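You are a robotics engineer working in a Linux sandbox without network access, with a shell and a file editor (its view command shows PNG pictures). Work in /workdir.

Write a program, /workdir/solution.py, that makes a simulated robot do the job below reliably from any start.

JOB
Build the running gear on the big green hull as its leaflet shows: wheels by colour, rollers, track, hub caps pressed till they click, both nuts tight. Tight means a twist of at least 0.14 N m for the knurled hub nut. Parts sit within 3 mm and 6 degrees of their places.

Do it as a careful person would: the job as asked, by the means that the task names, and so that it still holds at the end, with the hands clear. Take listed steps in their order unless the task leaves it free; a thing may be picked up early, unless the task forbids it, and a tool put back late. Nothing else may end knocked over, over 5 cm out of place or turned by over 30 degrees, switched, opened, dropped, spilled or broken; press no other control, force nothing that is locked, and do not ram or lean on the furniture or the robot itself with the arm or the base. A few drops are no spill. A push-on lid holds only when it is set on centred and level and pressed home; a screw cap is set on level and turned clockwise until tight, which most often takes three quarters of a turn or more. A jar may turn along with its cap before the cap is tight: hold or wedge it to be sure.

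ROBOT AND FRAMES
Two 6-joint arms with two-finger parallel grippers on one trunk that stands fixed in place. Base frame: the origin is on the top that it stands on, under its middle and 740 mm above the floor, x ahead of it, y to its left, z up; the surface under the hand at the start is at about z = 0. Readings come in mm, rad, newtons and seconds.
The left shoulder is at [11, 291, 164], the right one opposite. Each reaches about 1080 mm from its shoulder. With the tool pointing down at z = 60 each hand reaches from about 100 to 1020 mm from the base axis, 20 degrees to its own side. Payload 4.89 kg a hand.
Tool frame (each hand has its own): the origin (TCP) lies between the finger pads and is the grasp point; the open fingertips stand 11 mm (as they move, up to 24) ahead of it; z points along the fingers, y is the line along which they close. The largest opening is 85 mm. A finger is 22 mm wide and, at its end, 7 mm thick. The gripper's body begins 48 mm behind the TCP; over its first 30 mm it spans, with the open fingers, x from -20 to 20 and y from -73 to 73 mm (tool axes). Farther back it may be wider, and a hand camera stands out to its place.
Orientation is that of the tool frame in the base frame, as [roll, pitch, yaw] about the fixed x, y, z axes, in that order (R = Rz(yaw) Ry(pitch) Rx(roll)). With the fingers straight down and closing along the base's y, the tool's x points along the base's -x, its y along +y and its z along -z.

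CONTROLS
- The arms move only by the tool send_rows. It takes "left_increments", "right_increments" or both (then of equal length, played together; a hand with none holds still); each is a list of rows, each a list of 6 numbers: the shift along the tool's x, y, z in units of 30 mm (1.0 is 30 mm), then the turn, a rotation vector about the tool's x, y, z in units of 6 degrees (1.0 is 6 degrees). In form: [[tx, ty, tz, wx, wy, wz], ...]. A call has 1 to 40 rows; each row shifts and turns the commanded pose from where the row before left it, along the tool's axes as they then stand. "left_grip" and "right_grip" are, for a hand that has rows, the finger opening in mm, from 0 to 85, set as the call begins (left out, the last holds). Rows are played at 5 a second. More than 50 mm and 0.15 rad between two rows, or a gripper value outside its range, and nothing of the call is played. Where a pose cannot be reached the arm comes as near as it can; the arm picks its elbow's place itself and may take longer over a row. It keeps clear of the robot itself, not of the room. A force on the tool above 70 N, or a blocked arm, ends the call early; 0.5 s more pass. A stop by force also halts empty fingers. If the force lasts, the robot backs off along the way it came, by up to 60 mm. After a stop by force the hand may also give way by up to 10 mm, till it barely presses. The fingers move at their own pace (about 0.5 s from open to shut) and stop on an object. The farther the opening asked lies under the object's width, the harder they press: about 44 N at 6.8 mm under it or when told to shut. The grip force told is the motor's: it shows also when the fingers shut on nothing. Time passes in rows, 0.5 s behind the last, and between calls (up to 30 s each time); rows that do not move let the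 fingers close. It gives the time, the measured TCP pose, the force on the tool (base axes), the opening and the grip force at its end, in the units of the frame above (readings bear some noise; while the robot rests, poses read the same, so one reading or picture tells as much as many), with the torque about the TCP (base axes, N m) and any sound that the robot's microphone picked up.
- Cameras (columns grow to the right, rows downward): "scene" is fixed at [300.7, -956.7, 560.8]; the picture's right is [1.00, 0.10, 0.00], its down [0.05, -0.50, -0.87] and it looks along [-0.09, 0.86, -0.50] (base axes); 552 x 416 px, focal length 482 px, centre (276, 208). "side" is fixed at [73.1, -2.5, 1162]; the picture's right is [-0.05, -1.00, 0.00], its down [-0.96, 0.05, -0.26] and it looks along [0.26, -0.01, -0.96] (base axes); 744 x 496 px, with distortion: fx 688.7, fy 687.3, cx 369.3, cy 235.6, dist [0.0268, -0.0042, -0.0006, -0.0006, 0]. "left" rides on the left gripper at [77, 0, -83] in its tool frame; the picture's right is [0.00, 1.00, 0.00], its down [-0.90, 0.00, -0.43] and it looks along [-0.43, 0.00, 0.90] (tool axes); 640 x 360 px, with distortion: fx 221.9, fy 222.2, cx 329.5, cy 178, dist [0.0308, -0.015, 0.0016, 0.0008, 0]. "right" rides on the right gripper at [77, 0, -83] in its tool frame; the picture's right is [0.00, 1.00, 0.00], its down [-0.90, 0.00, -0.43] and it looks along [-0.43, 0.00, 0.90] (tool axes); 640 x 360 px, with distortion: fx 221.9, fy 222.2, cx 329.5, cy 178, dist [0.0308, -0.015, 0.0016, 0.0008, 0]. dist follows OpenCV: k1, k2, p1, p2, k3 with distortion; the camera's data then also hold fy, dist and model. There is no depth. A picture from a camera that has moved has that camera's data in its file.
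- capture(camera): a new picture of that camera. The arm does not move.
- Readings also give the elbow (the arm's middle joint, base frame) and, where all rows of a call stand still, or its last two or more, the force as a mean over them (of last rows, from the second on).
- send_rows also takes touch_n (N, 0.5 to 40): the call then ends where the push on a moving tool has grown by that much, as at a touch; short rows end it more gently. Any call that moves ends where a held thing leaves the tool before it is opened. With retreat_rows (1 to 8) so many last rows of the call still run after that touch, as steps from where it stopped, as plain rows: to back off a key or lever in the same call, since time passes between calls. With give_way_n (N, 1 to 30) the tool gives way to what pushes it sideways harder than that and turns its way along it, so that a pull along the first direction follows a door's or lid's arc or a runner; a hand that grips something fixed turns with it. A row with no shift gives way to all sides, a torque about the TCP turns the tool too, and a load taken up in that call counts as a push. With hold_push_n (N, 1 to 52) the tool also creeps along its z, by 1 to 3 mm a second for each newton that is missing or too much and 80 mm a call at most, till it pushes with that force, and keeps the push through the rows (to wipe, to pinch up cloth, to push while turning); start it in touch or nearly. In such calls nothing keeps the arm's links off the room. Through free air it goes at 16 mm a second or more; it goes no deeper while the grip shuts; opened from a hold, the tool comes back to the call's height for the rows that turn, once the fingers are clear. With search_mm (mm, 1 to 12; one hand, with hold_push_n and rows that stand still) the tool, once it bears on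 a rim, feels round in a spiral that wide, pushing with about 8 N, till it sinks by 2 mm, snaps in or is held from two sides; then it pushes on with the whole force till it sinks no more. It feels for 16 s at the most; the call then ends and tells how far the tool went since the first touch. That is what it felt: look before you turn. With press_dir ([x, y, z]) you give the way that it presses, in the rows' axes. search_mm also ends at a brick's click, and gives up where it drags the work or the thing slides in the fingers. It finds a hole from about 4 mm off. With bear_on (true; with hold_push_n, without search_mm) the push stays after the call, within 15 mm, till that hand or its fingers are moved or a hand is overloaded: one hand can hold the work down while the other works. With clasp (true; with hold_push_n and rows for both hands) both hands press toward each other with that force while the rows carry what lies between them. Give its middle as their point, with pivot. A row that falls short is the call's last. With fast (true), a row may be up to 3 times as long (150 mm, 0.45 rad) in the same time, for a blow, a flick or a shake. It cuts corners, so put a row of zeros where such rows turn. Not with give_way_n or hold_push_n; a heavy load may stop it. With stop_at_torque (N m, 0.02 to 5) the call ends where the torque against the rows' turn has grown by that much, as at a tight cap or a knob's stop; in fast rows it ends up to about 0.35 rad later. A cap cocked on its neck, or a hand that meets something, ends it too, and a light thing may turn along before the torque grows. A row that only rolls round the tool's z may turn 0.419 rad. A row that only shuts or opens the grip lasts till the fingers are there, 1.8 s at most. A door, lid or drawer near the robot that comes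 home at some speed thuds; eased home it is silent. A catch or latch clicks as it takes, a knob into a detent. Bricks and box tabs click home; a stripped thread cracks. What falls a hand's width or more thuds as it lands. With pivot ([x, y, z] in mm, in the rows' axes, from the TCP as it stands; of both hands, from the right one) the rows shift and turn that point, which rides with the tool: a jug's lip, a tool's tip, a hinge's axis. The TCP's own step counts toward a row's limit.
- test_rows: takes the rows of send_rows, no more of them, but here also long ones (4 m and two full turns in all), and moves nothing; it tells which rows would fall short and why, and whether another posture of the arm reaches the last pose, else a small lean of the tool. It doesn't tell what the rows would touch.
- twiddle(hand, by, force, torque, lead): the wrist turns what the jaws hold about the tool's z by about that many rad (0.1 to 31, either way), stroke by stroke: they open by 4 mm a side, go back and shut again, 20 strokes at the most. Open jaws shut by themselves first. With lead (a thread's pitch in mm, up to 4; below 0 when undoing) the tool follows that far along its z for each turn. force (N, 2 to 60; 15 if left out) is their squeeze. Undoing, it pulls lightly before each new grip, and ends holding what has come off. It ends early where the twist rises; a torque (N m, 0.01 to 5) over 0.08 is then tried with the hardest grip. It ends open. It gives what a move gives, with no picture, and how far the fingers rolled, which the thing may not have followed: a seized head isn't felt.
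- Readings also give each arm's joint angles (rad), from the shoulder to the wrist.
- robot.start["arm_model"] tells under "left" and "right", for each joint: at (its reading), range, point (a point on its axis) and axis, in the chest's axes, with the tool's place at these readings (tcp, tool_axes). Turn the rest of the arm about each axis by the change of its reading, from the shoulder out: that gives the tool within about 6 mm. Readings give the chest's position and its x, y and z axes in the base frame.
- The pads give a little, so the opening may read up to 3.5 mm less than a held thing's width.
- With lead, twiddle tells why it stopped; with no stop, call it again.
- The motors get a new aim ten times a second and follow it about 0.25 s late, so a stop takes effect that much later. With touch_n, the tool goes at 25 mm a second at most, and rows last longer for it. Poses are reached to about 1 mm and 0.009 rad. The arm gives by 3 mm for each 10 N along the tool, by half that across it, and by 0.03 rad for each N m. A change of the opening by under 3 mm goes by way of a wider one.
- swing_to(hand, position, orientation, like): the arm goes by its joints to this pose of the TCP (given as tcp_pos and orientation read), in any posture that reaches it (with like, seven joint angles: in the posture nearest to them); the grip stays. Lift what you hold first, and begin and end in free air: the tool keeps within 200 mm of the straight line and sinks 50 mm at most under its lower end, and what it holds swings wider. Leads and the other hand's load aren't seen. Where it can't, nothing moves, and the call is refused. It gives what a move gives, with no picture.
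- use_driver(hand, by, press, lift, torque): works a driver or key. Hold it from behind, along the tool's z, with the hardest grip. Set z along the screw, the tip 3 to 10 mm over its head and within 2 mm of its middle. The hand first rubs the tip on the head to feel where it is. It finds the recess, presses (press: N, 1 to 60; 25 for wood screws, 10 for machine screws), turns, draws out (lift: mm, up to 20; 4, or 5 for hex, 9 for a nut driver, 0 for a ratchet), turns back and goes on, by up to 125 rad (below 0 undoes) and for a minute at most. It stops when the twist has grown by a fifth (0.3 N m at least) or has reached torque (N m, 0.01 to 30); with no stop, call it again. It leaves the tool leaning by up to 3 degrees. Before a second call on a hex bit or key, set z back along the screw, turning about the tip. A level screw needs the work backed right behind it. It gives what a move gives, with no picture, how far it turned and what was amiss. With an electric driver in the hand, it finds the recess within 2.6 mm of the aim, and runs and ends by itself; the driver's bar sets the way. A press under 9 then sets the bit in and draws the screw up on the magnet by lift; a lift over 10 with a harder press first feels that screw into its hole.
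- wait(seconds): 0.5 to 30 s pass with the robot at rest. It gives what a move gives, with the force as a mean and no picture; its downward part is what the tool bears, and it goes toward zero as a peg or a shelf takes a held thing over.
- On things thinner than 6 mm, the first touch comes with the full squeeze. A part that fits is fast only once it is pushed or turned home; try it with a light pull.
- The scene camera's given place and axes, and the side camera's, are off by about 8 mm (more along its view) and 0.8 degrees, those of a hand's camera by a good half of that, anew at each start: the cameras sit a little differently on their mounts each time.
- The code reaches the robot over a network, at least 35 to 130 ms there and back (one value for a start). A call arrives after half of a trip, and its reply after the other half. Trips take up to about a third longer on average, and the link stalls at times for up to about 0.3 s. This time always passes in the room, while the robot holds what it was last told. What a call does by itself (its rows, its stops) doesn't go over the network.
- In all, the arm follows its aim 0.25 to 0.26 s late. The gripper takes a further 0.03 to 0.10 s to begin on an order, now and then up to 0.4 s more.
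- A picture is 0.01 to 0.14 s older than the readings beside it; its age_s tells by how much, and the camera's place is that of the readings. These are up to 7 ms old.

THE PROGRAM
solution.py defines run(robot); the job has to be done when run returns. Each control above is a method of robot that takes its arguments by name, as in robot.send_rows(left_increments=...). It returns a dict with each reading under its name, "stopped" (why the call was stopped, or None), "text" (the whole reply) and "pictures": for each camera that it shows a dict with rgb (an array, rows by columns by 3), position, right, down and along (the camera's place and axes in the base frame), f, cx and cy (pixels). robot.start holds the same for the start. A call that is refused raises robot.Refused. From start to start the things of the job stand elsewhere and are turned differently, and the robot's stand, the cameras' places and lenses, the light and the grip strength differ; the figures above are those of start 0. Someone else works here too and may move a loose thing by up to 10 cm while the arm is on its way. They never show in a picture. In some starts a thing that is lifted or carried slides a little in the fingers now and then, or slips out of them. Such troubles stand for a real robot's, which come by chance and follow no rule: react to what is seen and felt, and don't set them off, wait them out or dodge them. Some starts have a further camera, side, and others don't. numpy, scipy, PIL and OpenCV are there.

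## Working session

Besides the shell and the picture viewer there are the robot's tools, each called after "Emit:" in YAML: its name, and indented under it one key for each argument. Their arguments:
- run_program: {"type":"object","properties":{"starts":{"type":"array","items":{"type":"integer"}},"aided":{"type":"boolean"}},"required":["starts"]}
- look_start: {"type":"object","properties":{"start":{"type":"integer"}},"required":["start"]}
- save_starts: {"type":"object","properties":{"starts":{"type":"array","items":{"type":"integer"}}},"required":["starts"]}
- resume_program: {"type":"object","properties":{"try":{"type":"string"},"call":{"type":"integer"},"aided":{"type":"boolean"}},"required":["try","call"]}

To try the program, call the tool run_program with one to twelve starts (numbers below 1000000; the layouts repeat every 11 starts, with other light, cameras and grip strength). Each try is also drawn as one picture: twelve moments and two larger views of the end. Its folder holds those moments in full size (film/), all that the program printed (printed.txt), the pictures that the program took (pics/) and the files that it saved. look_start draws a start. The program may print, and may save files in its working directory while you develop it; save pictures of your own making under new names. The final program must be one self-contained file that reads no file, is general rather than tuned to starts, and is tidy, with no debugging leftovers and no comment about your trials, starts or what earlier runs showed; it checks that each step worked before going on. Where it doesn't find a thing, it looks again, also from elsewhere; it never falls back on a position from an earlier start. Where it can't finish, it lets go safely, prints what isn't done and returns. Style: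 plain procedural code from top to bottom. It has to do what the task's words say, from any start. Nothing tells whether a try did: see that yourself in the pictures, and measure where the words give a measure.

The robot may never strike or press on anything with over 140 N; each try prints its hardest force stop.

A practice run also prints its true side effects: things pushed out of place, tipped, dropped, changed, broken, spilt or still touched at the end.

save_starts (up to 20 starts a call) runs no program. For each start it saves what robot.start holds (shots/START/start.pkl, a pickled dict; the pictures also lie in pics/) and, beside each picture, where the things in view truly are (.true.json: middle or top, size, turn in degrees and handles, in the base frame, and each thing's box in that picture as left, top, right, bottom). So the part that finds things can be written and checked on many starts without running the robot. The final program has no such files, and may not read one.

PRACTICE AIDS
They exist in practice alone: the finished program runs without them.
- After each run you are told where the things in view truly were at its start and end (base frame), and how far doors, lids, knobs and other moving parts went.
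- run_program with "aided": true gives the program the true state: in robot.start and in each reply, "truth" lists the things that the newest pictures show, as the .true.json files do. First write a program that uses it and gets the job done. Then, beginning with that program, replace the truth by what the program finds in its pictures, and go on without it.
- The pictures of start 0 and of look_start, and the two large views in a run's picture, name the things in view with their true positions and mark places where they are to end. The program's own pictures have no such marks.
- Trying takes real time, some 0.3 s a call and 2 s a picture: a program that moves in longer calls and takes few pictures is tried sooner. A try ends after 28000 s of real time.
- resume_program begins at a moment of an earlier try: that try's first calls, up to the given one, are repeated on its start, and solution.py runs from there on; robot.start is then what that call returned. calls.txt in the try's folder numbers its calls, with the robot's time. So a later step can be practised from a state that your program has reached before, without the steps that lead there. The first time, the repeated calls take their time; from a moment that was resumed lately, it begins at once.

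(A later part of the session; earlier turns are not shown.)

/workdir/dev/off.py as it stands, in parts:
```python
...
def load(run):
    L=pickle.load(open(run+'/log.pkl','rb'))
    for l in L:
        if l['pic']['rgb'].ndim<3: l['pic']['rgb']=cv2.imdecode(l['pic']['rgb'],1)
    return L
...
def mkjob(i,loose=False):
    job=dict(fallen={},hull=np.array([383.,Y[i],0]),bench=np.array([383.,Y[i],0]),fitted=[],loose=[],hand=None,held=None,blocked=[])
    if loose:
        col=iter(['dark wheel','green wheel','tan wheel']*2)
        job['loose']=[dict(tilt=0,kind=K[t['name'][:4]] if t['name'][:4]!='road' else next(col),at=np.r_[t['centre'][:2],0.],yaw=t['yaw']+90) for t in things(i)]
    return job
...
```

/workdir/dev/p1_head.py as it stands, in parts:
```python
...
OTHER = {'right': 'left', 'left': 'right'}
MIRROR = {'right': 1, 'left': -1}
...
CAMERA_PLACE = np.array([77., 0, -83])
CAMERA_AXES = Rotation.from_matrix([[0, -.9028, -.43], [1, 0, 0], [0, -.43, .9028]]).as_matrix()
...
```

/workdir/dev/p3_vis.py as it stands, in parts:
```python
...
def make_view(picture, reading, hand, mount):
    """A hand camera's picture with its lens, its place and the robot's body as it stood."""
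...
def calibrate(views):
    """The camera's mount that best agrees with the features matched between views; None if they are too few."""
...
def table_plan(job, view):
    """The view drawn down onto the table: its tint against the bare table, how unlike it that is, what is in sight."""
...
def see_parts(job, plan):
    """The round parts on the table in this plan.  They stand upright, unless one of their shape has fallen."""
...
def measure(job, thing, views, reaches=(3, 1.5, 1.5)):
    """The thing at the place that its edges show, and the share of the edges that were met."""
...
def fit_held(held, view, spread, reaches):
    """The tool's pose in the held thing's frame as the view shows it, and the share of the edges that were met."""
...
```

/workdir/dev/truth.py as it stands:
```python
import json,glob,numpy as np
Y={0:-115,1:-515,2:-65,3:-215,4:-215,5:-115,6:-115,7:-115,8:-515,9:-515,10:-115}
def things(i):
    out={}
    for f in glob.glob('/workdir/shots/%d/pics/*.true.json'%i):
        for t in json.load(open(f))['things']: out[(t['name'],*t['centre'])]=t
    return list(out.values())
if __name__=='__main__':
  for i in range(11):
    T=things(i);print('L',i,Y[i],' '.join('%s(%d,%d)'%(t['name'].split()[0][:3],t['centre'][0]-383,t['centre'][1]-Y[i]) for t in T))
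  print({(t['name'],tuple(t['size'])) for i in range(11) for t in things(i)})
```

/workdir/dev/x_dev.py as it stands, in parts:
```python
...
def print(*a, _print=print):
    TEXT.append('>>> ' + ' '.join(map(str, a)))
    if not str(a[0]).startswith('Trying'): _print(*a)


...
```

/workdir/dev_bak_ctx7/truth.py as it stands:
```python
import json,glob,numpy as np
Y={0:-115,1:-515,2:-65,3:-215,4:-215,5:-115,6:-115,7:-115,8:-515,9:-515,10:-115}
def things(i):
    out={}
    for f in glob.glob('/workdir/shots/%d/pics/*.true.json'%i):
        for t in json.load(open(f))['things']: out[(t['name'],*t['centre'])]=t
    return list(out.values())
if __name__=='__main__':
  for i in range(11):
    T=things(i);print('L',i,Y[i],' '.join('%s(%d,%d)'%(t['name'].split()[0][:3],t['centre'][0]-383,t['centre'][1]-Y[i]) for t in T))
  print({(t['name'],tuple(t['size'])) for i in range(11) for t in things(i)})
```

Emit:
run_program:
  starts: [57,58,59,60,61,62,63,64,65,66,67,68]

```text
start 57: the program ran to its end; ended at 1129 s after 601 calls; force stops 0; side effects: none; picture: runs/021_start57/film.png
truly, at the start (base frame, mm): road wheel middle [337.0, 353.0, 10.0], turned -117.0 degrees; road wheel middle [270.0, 194.0, 10.0], turned -112.0 degrees; road wheel middle [456.0, 357.0, 10.0], turned 38.0 degrees; road wheel middle [432.0, 208.0, 10.0], turned 54.0 degrees; road wheel middle [349.0, 214.0, 10.0], turned -85.0 degrees; road wheel middle [170.0, 207.0, 10.0], turned -77.0 degrees; idler wheel middle [622.0, 209.0, 10.0], turned 142.0 degrees; toothed drive wheel middle [612.0, 280.0, 10.0], turned -71.0 degrees; return roller middle [303.0, -274.0, 10.0], turned -170.0 degrees; return roller middle [495.0, -262.0, 10.0], turned 109.0 degrees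; return roller middle [447.0, -414.0, 10.0], turned -164.0 degrees; moulded track middle [207.0, -57.0, 9.0], turned 67.0 degrees; hub cap middle [233.0, -282.0, 6.0], turned 139.0 degrees; hub cap middle [285.0, -365.0, 6.0], turned 23.0 degrees; hub cap middle [191.0, -411.0, 6.0], turned 162.0 degrees; hub cap middle [440.0, -374.0, 6.0], turned -65.0 degrees
truly, at the end (base frame, mm): road wheel middle [383.0, 62.0, 162.0], turned -56.0 degrees; road wheel middle [383.0, 11.0, 162.0], turned -62.0 degrees; road wheel middle [383.0, -40.0, 162.0], turned -3.0 degrees; road wheel middle [383.0, -91.0, 162.0], turned 94.0 degrees; road wheel middle [383.0, -142.0, 162.0], turned -143.0 degrees; road wheel middle [383.0, -193.0, 162.0], turned -6.0 degrees; idler wheel middle [405.0, 108.0, 162.0], turned 173.0 degrees; toothed drive wheel middle [405.0, -239.0, 162.0], turned -87.0 degrees; return roller middle [414.0, 36.0, 162.0], turned -169.0 degrees; return roller middle [414.0, -167.0, 162.0], turned 89.0 degrees; return roller middle [414.0, -65.0, 162.0], turned -114.0 degrees; moulded track middle [394.0, -66.0, 163.0], turned -90.0 degrees; hub cap middle [383.0, -91.0, 178.0], turned 159.0 degrees; hub cap middle [383.0, -142.0, 178.0], turned 43.0 degrees; hub cap middle [383.0, -193.0, 178.0], turned 172.0 degrees; hub cap middle [383.0, 12.0, 178.0], turned -45.0 degrees
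The running gear is built.

start 58: the program ran to its end; ended at 1036 s after 539 calls; force stops 0; side effects: none; picture: runs/021_start58/film.png
truly, at the start (base frame, mm): road wheel middle [484.0, 120.0, 10.0], turned 138.0 degrees; road wheel middle [284.0, -18.0, 10.0], turned 129.0 degrees; road wheel middle [380.0, 125.0, 10.0], turned -103.0 degrees; road wheel middle [428.0, 48.0, 10.0], turned -12.0 degrees; road wheel middle [264.0, 84.0, 10.0], turned -108.0 degrees; road wheel middle [186.0, 133.0, 10.0], turned -162.0 degrees; idler wheel middle [562.0, 77.0, 10.0], turned -130.0 degrees; toothed drive wheel middle [488.0, 202.0, 10.0], turned -131.0 degrees; return roller middle [437.0, -462.0, 10.0], turned -74.0 degrees; return roller middle [385.0, -467.0, 10.0], turned -72.0 degrees; return roller middle [501.0, -597.0, 10.0], turned 71.0 degrees; moulded track middle [175.0, -201.0, 9.0], turned 84.0 degrees; hub cap middle [279.0, -450.0, 6.0], turned 27.0 degrees; hub cap middle [222.0, -431.0, 6.0], turned -14.0 degrees; hub cap middle [370.0, -548.0, 6.0], turned -149.0 degrees; hub cap middle [254.0, -314.0, 6.0], turned 72.0 degrees
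truly, at the end (base frame, mm): road wheel middle [383.0, -88.0, 162.0], turned 158.0 degrees; road wheel middle [383.0, -139.0, 162.0], turned 179.0 degrees; road wheel middle [383.0, -190.0, 162.0], turned -153.0 degrees; road wheel middle [383.0, -241.0, 162.0], turned 9.0 degrees; road wheel middle [383.0, -292.0, 162.0], turned -158.0 degrees; road wheel middle [383.0, -343.0, 162.0], turned -123.0 degrees; idler wheel middle [405.0, -42.0, 162.0], turned -81.0 degrees; toothed drive wheel middle [405.0, -389.0, 162.0], turned -150.0 degrees; return roller middle [414.0, -216.0, 162.0], turned -134.0 degrees; return roller middle [414.0, -317.0, 162.0], turned -112.0 degrees; return roller middle [414.0, -114.0, 162.0], turned 69.0 degrees; moulded track middle [394.0, -216.0, 163.0], turned -90.0 degrees; hub cap middle [383.0, -241.0, 178.0], turned 47.0 degrees; hub cap middle [383.0, -292.0, 178.0], turned 6.0 degrees; hub cap middle [383.0, -139.0, 178.0], turned -128.0 degrees; hub cap middle [383.0, -343.0, 178.0], turned 92.0 degrees
The running gear is built.

start 59: the program ran to its end; ended at 1745 s after 1024 calls; force stops 0; side effects: none; picture: runs/021_start59/film.png
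truly, at the start (base frame, mm): road wheel middle [334.0, 166.0, 10.0], turned -85.0 degrees; road wheel middle [242.0, 67.0, 10.0], turned -119.0 degrees; road wheel middle [472.0, 131.0, 10.0], turned 86.0 degrees; road wheel middle [431.0, 56.0, 10.0], turned 9.0 degrees; road wheel middle [334.0, 47.0, 10.0], turned 140.0 degrees; road wheel middle [171.0, 117.0, 10.0], turned -90.0 degrees; idler wheel middle [636.0, 89.0, 10.0], turned -11.0 degrees; toothed drive wheel middle [575.0, 177.0, 10.0], turned 29.0 degrees; return roller middle [516.0, -379.0, 10.0], turned -88.0 degrees; return roller middle [390.0, -538.0, 10.0], turned -84.0 degrees; return roller middle [385.0, -491.0, 10.0], turned 8.0 degrees; moulded track middle [262.0, -200.0, 9.0], turned -98.0 degrees; hub cap middle [310.0, -501.0, 6.0], turned -112.0 degrees; hub cap middle [165.0, -390.0, 6.0], turned 151.0 degrees; hub cap middle [120.0, -534.0, 6.0], turned 63.0 degrees; hub cap middle [277.0, -458.0, 6.0], turned -124.0 degrees
truly, at the end (base frame, mm): road wheel middle [382.0, -86.0, 162.0], turned -65.0 degrees; road wheel middle [382.0, -138.0, 162.0], turned -69.0 degrees; road wheel middle [382.0, -342.0, 162.0], turned 131.0 degrees; road wheel middle [382.0, -240.0, 162.0], turned 59.0 degrees; road wheel middle [382.0, -291.0, 162.0], turned 107.0 degrees; road wheel middle [382.0, -189.0, 162.0], turned -137.0 degrees; idler wheel middle [404.0, -41.0, 162.0], turned 136.0 degrees; toothed drive wheel middle [404.0, -388.0, 162.0], turned 9.0 degrees; return roller middle [413.0, -335.0, 156.0], turned 86.0 degrees; return roller middle [413.0, -112.0, 162.0], turned -55.0 degrees; return roller middle [413.0, -214.0, 162.0], turned 9.0 degrees; moulded track middle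 [262.0, -200.0, 9.0], turned -98.0 degrees; hub cap middle [310.0, -501.0, 6.0], turned -112.0 degrees; hub cap middle [165.0, -390.0, 6.0], turned 151.0 degrees; hub cap middle [120.0, -534.0, 6.0], turned 63.0 degrees; hub cap middle [277.0, -458.0, 6.0], turned -124.0 degrees
Trying again: the idler slipped out of the fingers.
Trying again: the roller did not stay on its place.
Trying again: no roller was found.
Trying again: no roller was found.
Trying again: no roller was found.
Trying again: no roller was found.
Trying again: no roller was found.
Trying again: no roller was found.
Trying again: no roller was found.
Trying again: no roller was found.
Trying again: no roller was found.
Trying again: no roller was found.
Trying again: no roller was found.
Stopped: the roller could not be fitted.
Not fitted: roller, track, cap, cap, cap, cap, cap, cap, nut, nut.

start 60: the program ran to its end; ended at 1217 s after 606 calls; force stops 0; side effects: none; picture: runs/021_start60/film.png
truly, at the start (base frame, mm): road wheel middle [317.0, 239.0, 10.0], turned 42.0 degrees; road wheel middle [194.0, 151.0, 10.0], turned -58.0 degrees; road wheel middle [455.0, 290.0, 10.0], turned -102.0 degrees; road wheel middle [500.0, 142.0, 10.0], turned 178.0 degrees; road wheel middle [447.0, 204.0, 10.0], turned -104.0 degrees; road wheel middle [272.0, 159.0, 10.0], turned 66.0 degrees; idler wheel middle [648.0, 159.0, 10.0], turned 34.0 degrees; toothed drive wheel middle [545.0, 269.0, 10.0], turned 180.0 degrees; return roller middle [454.0, -383.0, 10.0], turned -157.0 degrees; return roller middle [503.0, -317.0, 10.0], turned -57.0 degrees; return roller middle [466.0, -434.0, 10.0], turned 31.0 degrees; moulded track middle [207.0, -88.0, 9.0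], turned -110.0 degrees; hub cap middle [270.0, -343.0, 6.0], turned -155.0 degrees; hub cap middle [406.0, -444.0, 6.0], turned -128.0 degrees; hub cap middle [188.0, -376.0, 6.0], turned 62.0 degrees; hub cap middle [311.0, -352.0, 6.0], turned 60.0 degrees
truly, at the end (base frame, mm): road wheel middle [383.0, -141.0, 162.0], turned -178.0 degrees; road wheel middle [382.0, -192.0, 162.0], turned -108.0 degrees; road wheel middle [383.0, -90.0, 162.0], turned -152.0 degrees; road wheel middle [383.0, 13.0, 162.0], turned -152.0 degrees; road wheel middle [383.0, -39.0, 162.0], turned -54.0 degrees; road wheel middle [382.0, -243.0, 162.0], turned 106.0 degrees; idler wheel middle [405.0, 58.0, 162.0], turned 73.0 degrees; toothed drive wheel middle [405.0, -289.0, 162.0], turned 160.0 degrees; return roller middle [413.0, -115.0, 162.0], turned -157.0 degrees; return roller middle [414.0, -217.0, 162.0], turned -17.0 degrees; return roller middle [414.0, -14.0, 162.0], turned 61.0 degrees; moulded track middle [394.0, -116.0, 163.0], turned -90.0 degrees; hub cap middle [382.0, -192.0, 178.0], turned -135.0 degrees; hub cap middle [383.0, 13.0, 178.0], turned -128.0 degrees; hub cap middle [382.0, -243.0, 178.0], turned 61.0 degrees; hub cap middle [383.0, -90.0, 178.0], turned 81.0 degrees
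Trying again: the fingers did not close on the dark wheel.
The running gear is built.

start 61: the program ran to its end; ended at 1094 s after 566 calls; force stops 0; side effects: none; picture: runs/021_start61/film.png
truly, at the start (base frame, mm): road wheel middle [333.0, 226.0, 10.0], turned -97.0 degrees; road wheel middle [110.0, 72.0, 10.0], turned -10.0 degrees; road wheel middle [341.0, 329.0, 10.0], turned -83.0 degrees; road wheel middle [456.0, 179.0, 10.0], turned -7.0 degrees; road wheel middle [290.0, 159.0, 10.0], turned -81.0 degrees; road wheel middle [221.0, 218.0, 10.0], turned -112.0 degrees; idler wheel middle [594.0, 165.0, 10.0], turned -93.0 degrees; toothed drive wheel middle [451.0, 278.0, 10.0], turned 96.0 degrees; return roller middle [496.0, -319.0, 10.0], turned 0.0 degrees; return roller middle [442.0, -369.0, 10.0], turned -86.0 degrees; return roller middle [453.0, -478.0, 10.0], turned -36.0 degrees; moulded track middle [273.0, -90.0, 9.0], turned -90.0 degrees; hub cap middle [170.0, -256.0, 6.0], turned -2.0 degrees; hub cap middle [264.0, -332.0, 6.0], turned -174.0 degrees; hub cap middle [248.0, -397.0, 6.0], turned -172.0 degrees; hub cap middle [226.0, -313.0, 6.0], turned 41.0 degrees
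truly, at the end (base frame, mm): road wheel middle [383.0, 13.0, 162.0], turned -77.0 degrees; road wheel middle [383.0, -192.0, 162.0], turned -70.0 degrees; road wheel middle [383.0, -89.0, 162.0], turned 148.0 degrees; road wheel middle [383.0, -141.0, 162.0], turned 42.0 degrees; road wheel middle [383.0, -38.0, 162.0], turned -32.0 degrees; road wheel middle [383.0, -243.0, 162.0], turned -63.0 degrees; idler wheel middle [405.0, 58.0, 162.0], turned -12.0 degrees; toothed drive wheel middle [405.0, -288.0, 162.0], turned 77.0 degrees; return roller middle [414.0, -217.0, 162.0], turned -24.0 degrees; return roller middle [414.0, -115.0, 162.0], turned -156.0 degrees; return roller middle [414.0, -13.0, 162.0], turned -36.0 degrees; moulded track middle [394.0, -114.0, 163.0], turned -90.0 degrees; hub cap middle [383.0, -243.0, 178.0], turned -32.0 degrees; hub cap middle [383.0, -89.0, 178.0], turned -154.0 degrees; hub cap middle [383.0, -192.0, 178.0], turned -149.0 degrees; hub cap middle [383.0, -140.0, 178.0], turned 41.0 degrees
The running gear is built.

start 62: the program ran to its end; ended at 1134 s after 608 calls; force stops 0; side effects: none; picture: runs/021_start62/film.png
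truly, at the start (base frame, mm): road wheel middle [356.0, 316.0, 10.0], turned -175.0 degrees; road wheel middle [216.0, 155.0, 10.0], turned -74.0 degrees; road wheel middle [405.0, 230.0, 10.0], turned -87.0 degrees; road wheel middle [514.0, 49.0, 10.0], turned -175.0 degrees; road wheel middle [325.0, 178.0, 10.0], turned 105.0 degrees; road wheel middle [127.0, 210.0, 10.0], turned -127.0 degrees; idler wheel middle [490.0, 163.0, 10.0], turned -66.0 degrees; toothed drive wheel middle [589.0, 198.0, 10.0], turned -69.0 degrees; return roller middle [392.0, -356.0, 10.0], turned 33.0 degrees; return roller middle [378.0, -442.0, 10.0], turned -131.0 degrees; return roller middle [481.0, -424.0, 10.0], turned -62.0 degrees; moulded track middle [280.0, -114.0, 9.0], turned -92.0 degrees; hub cap middle [206.0, -292.0, 6.0], turned -64.0 degrees; hub cap middle [250.0, -437.0, 6.0], turned -126.0 degrees; hub cap middle [177.0, -434.0, 6.0], turned -167.0 degrees; hub cap middle [261.0, -369.0, 6.0], turned 63.0 degrees
truly, at the end (base frame, mm): road wheel middle [383.0, 12.0, 162.0], turned 175.0 degrees; road wheel middle [382.0, -193.0, 162.0], turned -125.0 degrees; road wheel middle [383.0, -90.0, 162.0], turned -128.0 degrees; road wheel middle [383.0, -141.0, 162.0], turned 148.0 degrees; road wheel middle [383.0, -39.0, 162.0], turned 153.0 degrees; road wheel middle [382.0, -244.0, 162.0], turned -38.0 degrees; idler wheel middle [405.0, 58.0, 162.0], turned -47.0 degrees; toothed drive wheel middle [404.0, -289.0, 162.0], turned -158.0 degrees; return roller middle [414.0, -218.0, 162.0], turned -38.0 degrees; return roller middle [414.0, -14.0, 162.0], turned -131.0 degrees; return roller middle [414.0, -116.0, 162.0], turned -72.0 degrees;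 moulded track middle [393.0, -115.0, 163.0], turned -90.0 degrees; hub cap middle [382.0, -141.0, 178.0], turned -83.0 degrees; hub cap middle [382.0, -192.0, 178.0], turned -156.0 degrees; hub cap middle [382.0, -244.0, 178.0], turned -67.0 degrees; hub cap middle [383.0, -90.0, 178.0], turned 83.0 degrees
The running gear is built.

start 63: the program ran to its end; ended at 941 s after 476 calls; force stops 0; side effects: none; picture: runs/021_start63/film.png
truly, at the start (base frame, mm): road wheel middle [343.0, -170.0, 10.0], turned -99.0 degrees; road wheel middle [190.0, -289.0, 10.0], turned -76.0 degrees; road wheel middle [417.0, -146.0, 10.0], turned -115.0 degrees; road wheel middle [434.0, -225.0, 10.0], turned -102.0 degrees; road wheel middle [300.0, -233.0, 10.0], turned -87.0 degrees; road wheel middle [225.0, -163.0, 10.0], turned 20.0 degrees; idler wheel middle [561.0, -201.0, 10.0], turned -78.0 degrees; toothed drive wheel middle [485.0, -73.0, 10.0], turned 65.0 degrees; return roller middle [467.0, -809.0, 10.0], turned -56.0 degrees; return roller middle [284.0, -774.0, 10.0], turned 167.0 degrees; return roller middle [491.0, -874.0, 10.0], turned 27.0 degrees; moulded track middle [273.0, -477.0, 9.0], turned -91.0 degrees; hub cap middle [125.0, -779.0, 6.0], turned 50.0 degrees; hub cap middle [194.0, -847.0, 6.0], turned 156.0 degrees; hub cap middle [265.0, -857.0, 6.0], turned -122.0 degrees; hub cap middle [283.0, -736.0, 6.0], turned 140.0 degrees
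truly, at the end (base frame, mm): road wheel middle [384.0, -387.0, 162.0], turned -80.0 degrees; road wheel middle [383.0, -592.0, 162.0], turned -156.0 degrees; road wheel middle [382.0, -643.0, 162.0], turned -65.0 degrees; road wheel middle [383.0, -540.0, 162.0], turned -51.0 degrees; road wheel middle [383.0, -438.0, 162.0], turned -56.0 degrees; road wheel middle [383.0, -489.0, 162.0], turned -31.0 degrees; idler wheel middle [406.0, -342.0, 162.0], turned -57.0 degrees; toothed drive wheel middle [404.0, -689.0, 162.0], turned 86.0 degrees; return roller middle [414.0, -617.0, 162.0], turned -56.0 degrees; return roller middle [414.0, -413.0, 162.0], turned -133.0 degrees; return roller middle [414.0, -515.0, 162.0], turned 26.0 degrees; moulded track middle [394.0, -515.0, 163.0], turned -90.0 degrees; hub cap middle [382.0, -592.0, 178.0], turned 70.0 degrees; hub cap middle [383.0, -540.0, 178.0], turned 176.0 degrees; hub cap middle [382.0, -643.0, 178.0], turned -103.0 degrees; hub cap middle [384.0, -387.0, 178.0], turned 139.0 degrees
The running gear is built.

start 64: the program ran to its end; ended at 1163 s after 585 calls; force stops 0; side effects: none; picture: runs/021_start64/film.png
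truly, at the start (base frame, mm): road wheel middle [336.0, -140.0, 10.0], turned 16.0 degrees; road wheel middle [268.0, -224.0, 10.0], turned -109.0 degrees; road wheel middle [470.0, -93.0, 10.0], turned 40.0 degrees; road wheel middle [504.0, -232.0, 10.0], turned -105.0 degrees; road wheel middle [353.0, -252.0, 10.0], turned -1.0 degrees; road wheel middle [128.0, -181.0, 10.0], turned 34.0 degrees; idler wheel middle [678.0, -252.0, 10.0], turned -51.0 degrees; toothed drive wheel middle [573.0, -177.0, 10.0], turned -75.0 degrees; return roller middle [295.0, -741.0, 10.0], turned 135.0 degrees; return roller middle [395.0, -790.0, 10.0], turned -100.0 degrees; return roller middle [448.0, -864.0, 10.0], turned 138.0 degrees; moulded track middle [231.0, -496.0, 9.0], turned -94.0 degrees; hub cap middle [148.0, -715.0, 6.0], turned 65.0 degrees; hub cap middle [238.0, -813.0, 6.0], turned -54.0 degrees; hub cap middle [104.0, -843.0, 6.0], turned 95.0 degrees; hub cap middle [314.0, -624.0, 6.0], turned 41.0 degrees
truly, at the end (base frame, mm): road wheel middle [383.0, -541.0, 162.0], turned 66.0 degrees; road wheel middle [383.0, -439.0, 162.0], turned -70.0 degrees; road wheel middle [383.0, -490.0, 162.0], turned -1.0 degrees; road wheel middle [383.0, -387.0, 162.0], turned -85.0 degrees; road wheel middle [382.0, -592.0, 162.0], turned -41.0 degrees; road wheel middle [382.0, -643.0, 162.0], turned 84.0 degrees; idler wheel middle [406.0, -342.0, 162.0], turned 21.0 degrees; toothed drive wheel middle [404.0, -689.0, 162.0], turned -94.0 degrees; return roller middle [414.0, -414.0, 162.0], turned 135.0 degrees; return roller middle [414.0, -516.0, 162.0], turned -99.0 degrees; return roller middle [413.0, -618.0, 162.0], turned 135.0 degrees; moulded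 track middle [394.0, -516.0, 163.0], turned -91.0 degrees; hub cap middle [383.0, -541.0, 178.0], turned 85.0 degrees; hub cap middle [383.0, -439.0, 178.0], turned -34.0 degrees; hub cap middle [383.0, -592.0, 178.0], turned 115.0 degrees; hub cap middle [382.0, -643.0, 178.0], turned 60.0 degrees
Trying again: the fingers did not close on the roller.
The running gear is built.

start 65: the program ran to its end; ended at 1165 s after 616 calls; force stops 0; side effects: none; picture: runs/021_start65/film.png
truly, at the start (base frame, mm): road wheel middle [340.0, 254.0, 10.0], turned -104.0 degrees; road wheel middle [64.0, 99.0, 10.0], turned -136.0 degrees; road wheel middle [329.0, 338.0, 10.0], turned -105.0 degrees; road wheel middle [400.0, 164.0, 10.0], turned -77.0 degrees; road wheel middle [227.0, 147.0, 10.0], turned -94.0 degrees; road wheel middle [137.0, 162.0, 10.0], turned -31.0 degrees; idler wheel middle [532.0, 153.0, 10.0], turned -79.0 degrees; toothed drive wheel middle [577.0, 224.0, 10.0], turned 53.0 degrees; return roller middle [510.0, -287.0, 10.0], turned -83.0 degrees; return roller middle [435.0, -429.0, 10.0], turned -87.0 degrees; return roller middle [479.0, -374.0, 10.0], turned 7.0 degrees; moulded track middle [191.0, -190.0, 9.0], turned -98.0 degrees; hub cap middle [294.0, -171.0, 6.0], turned -176.0 degrees; hub cap middle [313.0, -337.0, 6.0], turned 58.0 degrees; hub cap middle [275.0, -415.0, 6.0], turned -108.0 degrees; hub cap middle [318.0, -243.0, 6.0], turned 126.0 degrees
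truly, at the end (base frame, mm): road wheel middle [383.0, 12.0, 162.0], turned -95.0 degrees; road wheel middle [382.0, -192.0, 162.0], turned -66.0 degrees; road wheel middle [382.0, -244.0, 162.0], turned 105.0 degrees; road wheel middle [382.0, -141.0, 162.0], turned -27.0 degrees; road wheel middle [382.0, -39.0, 162.0], turned -49.0 degrees; road wheel middle [382.0, -90.0, 162.0], turned -91.0 degrees; idler wheel middle [404.0, 58.0, 162.0], turned -39.0 degrees; toothed drive wheel middle [404.0, -289.0, 162.0], turned -8.0 degrees; return roller middle [413.0, -218.0, 162.0], turned 112.0 degrees; return roller middle [414.0, -14.0, 162.0], turned -87.0 degrees; return roller middle [413.0, -116.0, 162.0], turned 6.0 degrees; moulded track middle [394.0, -116.0, 163.0], turned -90.0 degrees; hub cap middle [383.0, -90.0, 178.0], turned -153.0 degrees; hub cap middle [383.0, -39.0, 178.0], turned 78.0 degrees; hub cap middle [382.0, -141.0, 178.0], turned -88.0 degrees; hub cap middle [382.0, -244.0, 178.0], turned 145.0 degrees
Trying again: the track slipped out of the fingers.
The running gear is built.

start 66: the program ran to its end; ended at 1318 s after 638 calls; force stops 0; side effects: none; picture: runs/021_start66/film.png
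truly, at the start (base frame, mm): road wheel middle [337.0, 326.0, 10.0], turned -165.0 degrees; road wheel middle [141.0, 126.0, 10.0], turned -51.0 degrees; road wheel middle [432.0, 238.0, 10.0], turned 128.0 degrees; road wheel middle [507.0, 42.0, 10.0], turned 69.0 degrees; road wheel middle [318.0, 162.0, 10.0], turned -13.0 degrees; road wheel middle [166.0, 268.0, 10.0], turned 171.0 degrees; idler wheel middle [445.0, 160.0, 10.0], turned 135.0 degrees; toothed drive wheel middle [591.0, 237.0, 10.0], turned -69.0 degrees; return roller middle [480.0, -253.0, 10.0], turned -127.0 degrees; return roller middle [448.0, -438.0, 10.0], turned 99.0 degrees; return roller middle [433.0, -383.0, 10.0], turned 131.0 degrees; moulded track middle [225.0, -117.0, 9.0], turned -78.0 degrees; hub cap middle [182.0, -341.0, 6.0], turned -177.0 degrees; hub cap middle [231.0, -378.0, 6.0], turned -57.0 degrees; hub cap middle [270.0, -403.0, 6.0], turned -145.0 degrees; hub cap middle [312.0, -361.0, 6.0], turned -91.0 degrees
truly, at the end (base frame, mm): road wheel middle [383.0, 13.0, 162.0], turned 13.0 degrees; road wheel middle [383.0, -192.0, 162.0], turned -101.0 degrees; road wheel middle [383.0, -90.0, 162.0], turned 78.0 degrees; road wheel middle [383.0, -141.0, 162.0], turned 125.0 degrees; road wheel middle [383.0, -39.0, 162.0], turned 37.0 degrees; road wheel middle [383.0, -243.0, 162.0], turned -119.0 degrees; idler wheel middle [405.0, 58.0, 162.0], turned 155.0 degrees; toothed drive wheel middle [405.0, -289.0, 162.0], turned -120.0 degrees; return roller middle [414.0, -217.0, 162.0], turned 156.0 degrees; return roller middle [414.0, -13.0, 162.0], turned 100.0 degrees; return roller middle [414.0, -115.0, 162.0], turned 150.0 degrees; moulded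 track middle [394.0, -115.0, 163.0], turned -90.0 degrees; hub cap middle [383.0, -192.0, 178.0], turned -179.0 degrees; hub cap middle [383.0, -141.0, 178.0], turned -37.0 degrees; hub cap middle [383.0, -89.0, 178.0], turned -125.0 degrees; hub cap middle [383.0, -38.0, 178.0], turned -72.0 degrees
The running gear is built.

start 67: the program ran to its end; ended at 1119 s after 562 calls; force stops 0; side effects: none; picture: runs/021_start67/film.png
truly, at the start (base frame, mm): road wheel middle [174.0, -258.0, 10.0], turned -92.0 degrees; road wheel middle [149.0, -183.0, 10.0], turned 165.0 degrees; road wheel middle [290.0, -205.0, 10.0], turned -90.0 degrees; road wheel middle [417.0, -253.0, 10.0], turned -98.0 degrees; road wheel middle [353.0, -265.0, 10.0], turned -92.0 degrees; road wheel middle [151.0, -93.0, 10.0], turned 59.0 degrees; idler wheel middle [547.0, -252.0, 10.0], turned 2.0 degrees; toothed drive wheel middle [423.0, -100.0, 10.0], turned -159.0 degrees; return roller middle [304.0, -746.0, 10.0], turned -95.0 degrees; return roller middle [405.0, -804.0, 10.0], turned -21.0 degrees; return roller middle [362.0, -763.0, 10.0], turned -28.0 degrees; moulded track middle [240.0, -513.0, 9.0], turned -91.0 degrees; hub cap middle [155.0, -633.0, 6.0], turned -171.0 degrees; hub cap middle [96.0, -771.0, 6.0], turned -124.0 degrees; hub cap middle [151.0, -726.0, 6.0], turned 95.0 degrees; hub cap middle [279.0, -810.0, 6.0], turned 69.0 degrees
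truly, at the end (base frame, mm): road wheel middle [383.0, -540.0, 162.0], turned -103.0 degrees; road wheel middle [383.0, -592.0, 162.0], turned 108.0 degrees; road wheel middle [383.0, -489.0, 162.0], turned -130.0 degrees; road wheel middle [383.0, -387.0, 162.0], turned -107.0 degrees; road wheel middle [383.0, -438.0, 162.0], turned 9.0 degrees; road wheel middle [383.0, -643.0, 162.0], turned 108.0 degrees; idler wheel middle [405.0, -341.0, 162.0], turned 74.0 degrees; toothed drive wheel middle [405.0, -688.0, 162.0], turned -179.0 degrees; return roller middle [414.0, -617.0, 162.0], turned -95.0 degrees; return roller middle [414.0, -413.0, 162.0], turned -21.0 degrees; return roller middle [414.0, -515.0, 162.0], turned 45.0 degrees; moulded track middle [394.0, -515.0, 163.0], turned -90.0 degrees; hub cap middle [383.0, -643.0, 178.0], turned -141.0 degrees; hub cap middle [383.0, -591.0, 178.0], turned -104.0 degrees; hub cap middle [383.0, -438.0, 178.0], turned 116.0 degrees; hub cap middle [383.0, -540.0, 178.0], turned 89.0 degrees
The running gear is built.

start 68: the program ran to its end; ended at 1098 s after 574 calls; force stops 0; side effects: none; picture: runs/021_start68/film.png
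truly, at the start (base frame, mm): road wheel middle [337.0, 353.0, 10.0], turned -117.0 degrees; road wheel middle [270.0, 194.0, 10.0], turned -112.0 degrees; road wheel middle [456.0, 357.0, 10.0], turned 38.0 degrees; road wheel middle [432.0, 208.0, 10.0], turned 54.0 degrees; road wheel middle [349.0, 215.0, 10.0], turned -85.0 degrees; road wheel middle [170.0, 207.0, 10.0], turned -77.0 degrees; idler wheel middle [621.0, 209.0, 10.0], turned 142.0 degrees; toothed drive wheel middle [612.0, 280.0, 10.0], turned -71.0 degrees; return roller middle [303.0, -274.0, 10.0], turned -170.0 degrees; return roller middle [495.0, -262.0, 10.0], turned 109.0 degrees; return roller middle [447.0, -414.0, 10.0], turned -164.0 degrees; moulded track middle [207.0, -57.0, 9.0], turned 67.0 degrees; hub cap middle [233.0, -282.0, 6.0], turned 139.0 degrees; hub cap middle [286.0, -365.0, 6.0], turned 23.0 degrees; hub cap middle [191.0, -411.0, 6.0], turned 162.0 degrees; hub cap middle [440.0, -373.0, 6.0], turned -65.0 degrees
truly, at the end (base frame, mm): road wheel middle [383.0, 62.0, 162.0], turned -56.0 degrees; road wheel middle [383.0, 11.0, 162.0], turned -61.0 degrees; road wheel middle [383.0, -40.0, 162.0], turned -12.0 degrees; road wheel middle [383.0, -91.0, 162.0], turned 94.0 degrees; road wheel middle [383.0, -143.0, 162.0], turned -135.0 degrees; road wheel middle [383.0, -194.0, 162.0], turned -6.0 degrees; idler wheel middle [405.0, 108.0, 162.0], turned -178.0 degrees; toothed drive wheel middle [405.0, -239.0, 162.0], turned -88.0 degrees; return roller middle [414.0, 36.0, 162.0], turned -170.0 degrees; return roller middle [414.0, -168.0, 162.0], turned 88.0 degrees; return roller middle [414.0, -66.0, 162.0], turned -113.0 degrees; moulded track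 middle [394.0, -65.0, 163.0], turned -90.0 degrees; hub cap middle [383.0, -91.0, 178.0], turned 160.0 degrees; hub cap middle [382.0, -142.0, 178.0], turned 43.0 degrees; hub cap middle [382.0, -194.0, 178.0], turned 172.0 degrees; hub cap middle [383.0, 11.0, 178.0], turned -45.0 degrees
The running gear is built.
```

```bash
cd /workdir; d=runs/021_start59; ls $d/pics | wc -l; ls $d/pics | head -3; head -3 $d/calls.txt | cut -c1-250; grep -n 'search_mm\|hold_push' $d/calls.txt | cut -c1-200 | tail; ls $d/pics | grep png | sed -n '55,75p' | tr '\n' ' '
```

```text
502
000_left.json
000_left.png
000_right.json
1 0.1 s test_rows
2 2.7 s send_rows
3 2.8 s test_rows
122_right.png 126_right.png 137_right.png 147_right.png 153_right.png 166_right.png 171_right.png 176_right.png 186_right.png 196_right.png 201_right.png 213_right.png 224_right.png 230_left.png 233_left.png 236_left.png 240_left.png 243_left.png 246_left.png 249_left.png 252_left.png 
```

```bash
cd /workdir; d=runs/021_start59; python3 - <<'EOF'
import json,glob
for f in sorted(glob.glob('/workdir/runs/021_start59/pics/*.json'))[70:125]:
    j=json.load(open(f)); n=int(f.split('/')[-1][:3])
    if 300<n<460: print(f.split('/')[-1][:-5],[round(x) for x in j['position']],end='; ')
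print(list(j))
EOF
```

```text
305_right [336, 130, 180]; 322_right [207, 105, 172]; 336_right [334, -68, 312]; 346_right [333, -66, 313]; 354_right [456, 180, 139]; 366_right [313, -351, 281]; 374_right [309, -354, 281]; 379_right [324, -497, 173]; 388_right [340, -112, 312]; 393_right [339, -112, 309]; 398_right [310, -491, 173]; 407_right [336, -213, 314]; 416_right [339, -213, 311]; 422_right [396, -442, 132]; 431_right [376, -532, 132]; 436_right [463, -519, 172]; 446_right [338, -316, 314]; 457_right [338, -317, 313]; ['position', 'right', 'down', 'along', 'f', 'cx', 'cy', 'fy', 'dist', 'model', 'age_s']
```

```bash
cd /workdir; d=runs/021_start59; ls $d/pics | grep png | awk -F_ '$1>456 && $1<475' | tr '\n' ' '; sed -n 446,464p $d/calls.txt; python3 - <<'EOF'
import cv2,numpy as np,glob
d='/workdir/runs/021_start59/pics/'
fs=[f for f in sorted(glob.glob(d+'*.png')) if 436<=int(f.split('/')[-1].split('_')[0])<=464]
fs=[d+'407_right.png',d+'416_right.png']+fs
print(fs)
ims=[cv2.resize(cv2.imread(f)[::-1,::-1][60:290,190:440],None,fx=2,fy=2,interpolation=2) for f in fs[:6]]
ims+=[ims[0]*0]*(6-len(ims))
cv2.imwrite('/tmp/a.png',np.vstack([np.hstack(ims[:3]),np.hstack(ims[3:])]))
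EOF
```

```text
457_right.png 465_right.png 446 683.1 s send_rows
447 684.1 s send_rows
448 684.3 s capture
449 686.6 s test_rows
450 689.2 s send_rows
451 690.1 s send_rows
452 690.2 s capture
453 692.7 s test_rows
454 695.4 s send_rows
455 696.4 s send_rows
456 696.5 s capture
457 699.7 s test_rows
458 701.1 s send_rows
459 701.2 s capture
460 702.6 s test_rows
461 706.2 s send_rows
462 706.2 s capture
463 708.3 s test_rows
464 713.9 s send_rows
['/workdir/runs/021_start59/pics/407_right.png', '/workdir/runs/021_start59/pics/416_right.png', '/workdir/runs/021_start59/pics/436_right.png', '/workdir/runs/021_start59/pics/446_right.png', '/workdir/runs/021_start59/pics/457_right.png']
```

View /tmp/a.png

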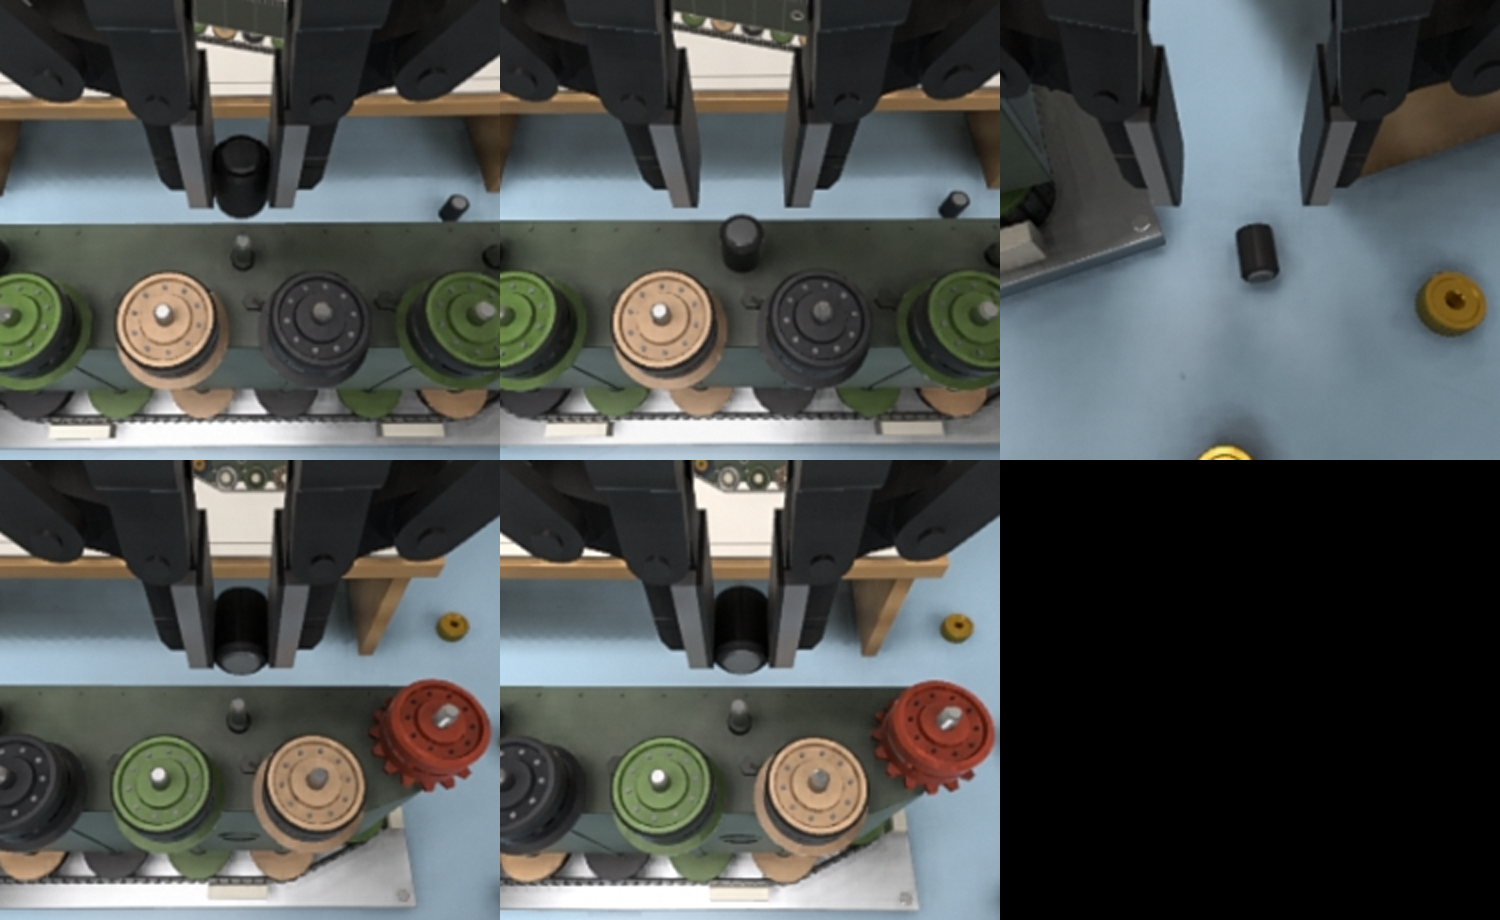

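```bash
cd /workdir; cat >> dev/off.py <<'EOF'

import json
def pic_view(f,gap,mount=np.zeros(6)):
    j=json.load(open(f[:-4]+'.json')); j['rgb']=cv2.imread(f)[:,:,::-1].copy(); hand='left' if 'left' in f else 'right'
    axes=np.array([j['right'],j['down'],j['along']]).T@CAMERA_AXES.T; tcp=np.array(j['position'])-axes@CAMERA_PLACE
    o=OTHER[hand]; r={hand+'_orientation':Rotation.from_matrix(axes).as_euler('xyz'),hand+'_tcp_pos':tcp,hand+'_joint angles':np.zeros(7),hand+'_finger_gap':gap,
       o+'_orientation':[np.pi,0,np.pi],o+'_tcp_pos':[400,640*MIRROR[hand],420],o+'_joint angles':np.zeros(7)}
    return make_view(j,r,hand,mount)
EOF
cat > dev/t75.py <<'EOF'
exec(open('/workdir/dev/off.py').read())
d='/workdir/runs/021_start59/pics/'
V=[pic_view(f,85) for f in sorted(glob.glob(d+'*right.png'))[3:19]]; mount=calibrate(V); print(mount)
job=mkjob(4); job['hull']=job['bench']=np.array([382.,-214.5,0]); ims=[]
for n,gap in ((422,0),(431,0),(436,34)):
    v=pic_view(d+'%d_right.png'%n,gap,mount); print(n,v['pose']); ims.append(v['rgb'][::-1,::-1,::-1])
    for fallen in ({},{'roller':'roller'}):
        job['fallen']=fallen
        print([(p['at'][:2],p['tilt'],round(float(p['match']),2),round(measure(job,p,[v])[1],2)) for p in see_parts(job,table_plan(job,v)) if p['kind']=='roller'])
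for n in (388,407,446,457):
    v=pic_view(d+'%d_right.png'%n,16,mount); held=dict(kind='roller',tilt=0,pose=np.array([0,0,30.3,0,v['pose'][4],0]))
    print(n,fit_held(held,v,[1,.3,.3,.001,.3,.001],(3,1.5,1.5)))
cv2.imwrite('/tmp/a.png',np.hstack(ims[:2]))
EOF
python3 dev/t75.py; for k in wheel idler roller cap nut track; do echo -n "$k: "; cat runs/020_*/log.txt runs/017_*/log.txt | grep "$k over " | sed 's/.*met=\([0-9.]*\).*/\1/' | sort -n | awk '{a[NR]=$1}END{print NR, a[1],a[2],a[3],a[4],a[int(NR*.1)+1],a[int(NR/2)]}'; done
```

```text
[ 0.26  7.29  2.46 -5.   -0.81 -2.18]
422 [ 499.1  -400.79  108.31   -0.    -30.11   29.92]
[(array([ 515.77, -378.71]), 0, 0.9, np.float64(0.84))]
[(array([ 517.81, -378.01]), 90, 0.92, np.float64(0.89))]
431 [ 478.03 -489.22  108.      0.39  -29.79   30.05]
[(array([ 492.4 , -447.45]), 0, 0.6, np.float64(0.37))]
[(array([ 495.67, -447.42]), 90, 0.94, np.float64(0.84))]
436 [ 490.08 -447.11   89.66   69.51   -0.12   -0.2 ]
[(array([ 496.71, -447.67]), 0, 0.88, np.float64(0.4))]
[(array([ 497.36, -447.04]), 90, 0.96, np.float64(0.92)), (array([ 276.94, -309.9 ]), 90, 0.58, np.float64(0.56))]
388 (array([ 0.55,  0.06, 30.52, -0.  ,  0.5 ,  0.  ]), np.float64(0.7441860465116279))
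407 (array([ 0.54,  0.12, 30.58, -0.  ,  0.16,  0.  ]), np.float64(0.6976744186046512))
446 (array([-0.13, -0.18, 30.3 , -0.  ,  0.03, -0.  ]), np.float64(0.3023255813953488))
457 (array([-0.51, -0.25, 30.24, -0.  , -0.13, -0.  ]), np.float64(0.4186046511627907))
wheel: 172 0.33 0.46 0.47 0.48 0.58 0.72
idler: 24 0.50 0.53 0.58 0.62 0.58 0.71
roller: 72 0.16 0.45 0.56 0.57 0.68 0.76
cap: 147 0.33 0.46 0.46 0.50 0.65 0.83
nut: 84 0.67 0.73 0.74 0.74 0.78 0.87
track: 24 0.45 0.58 0.61 0.61 0.61 0.74
```

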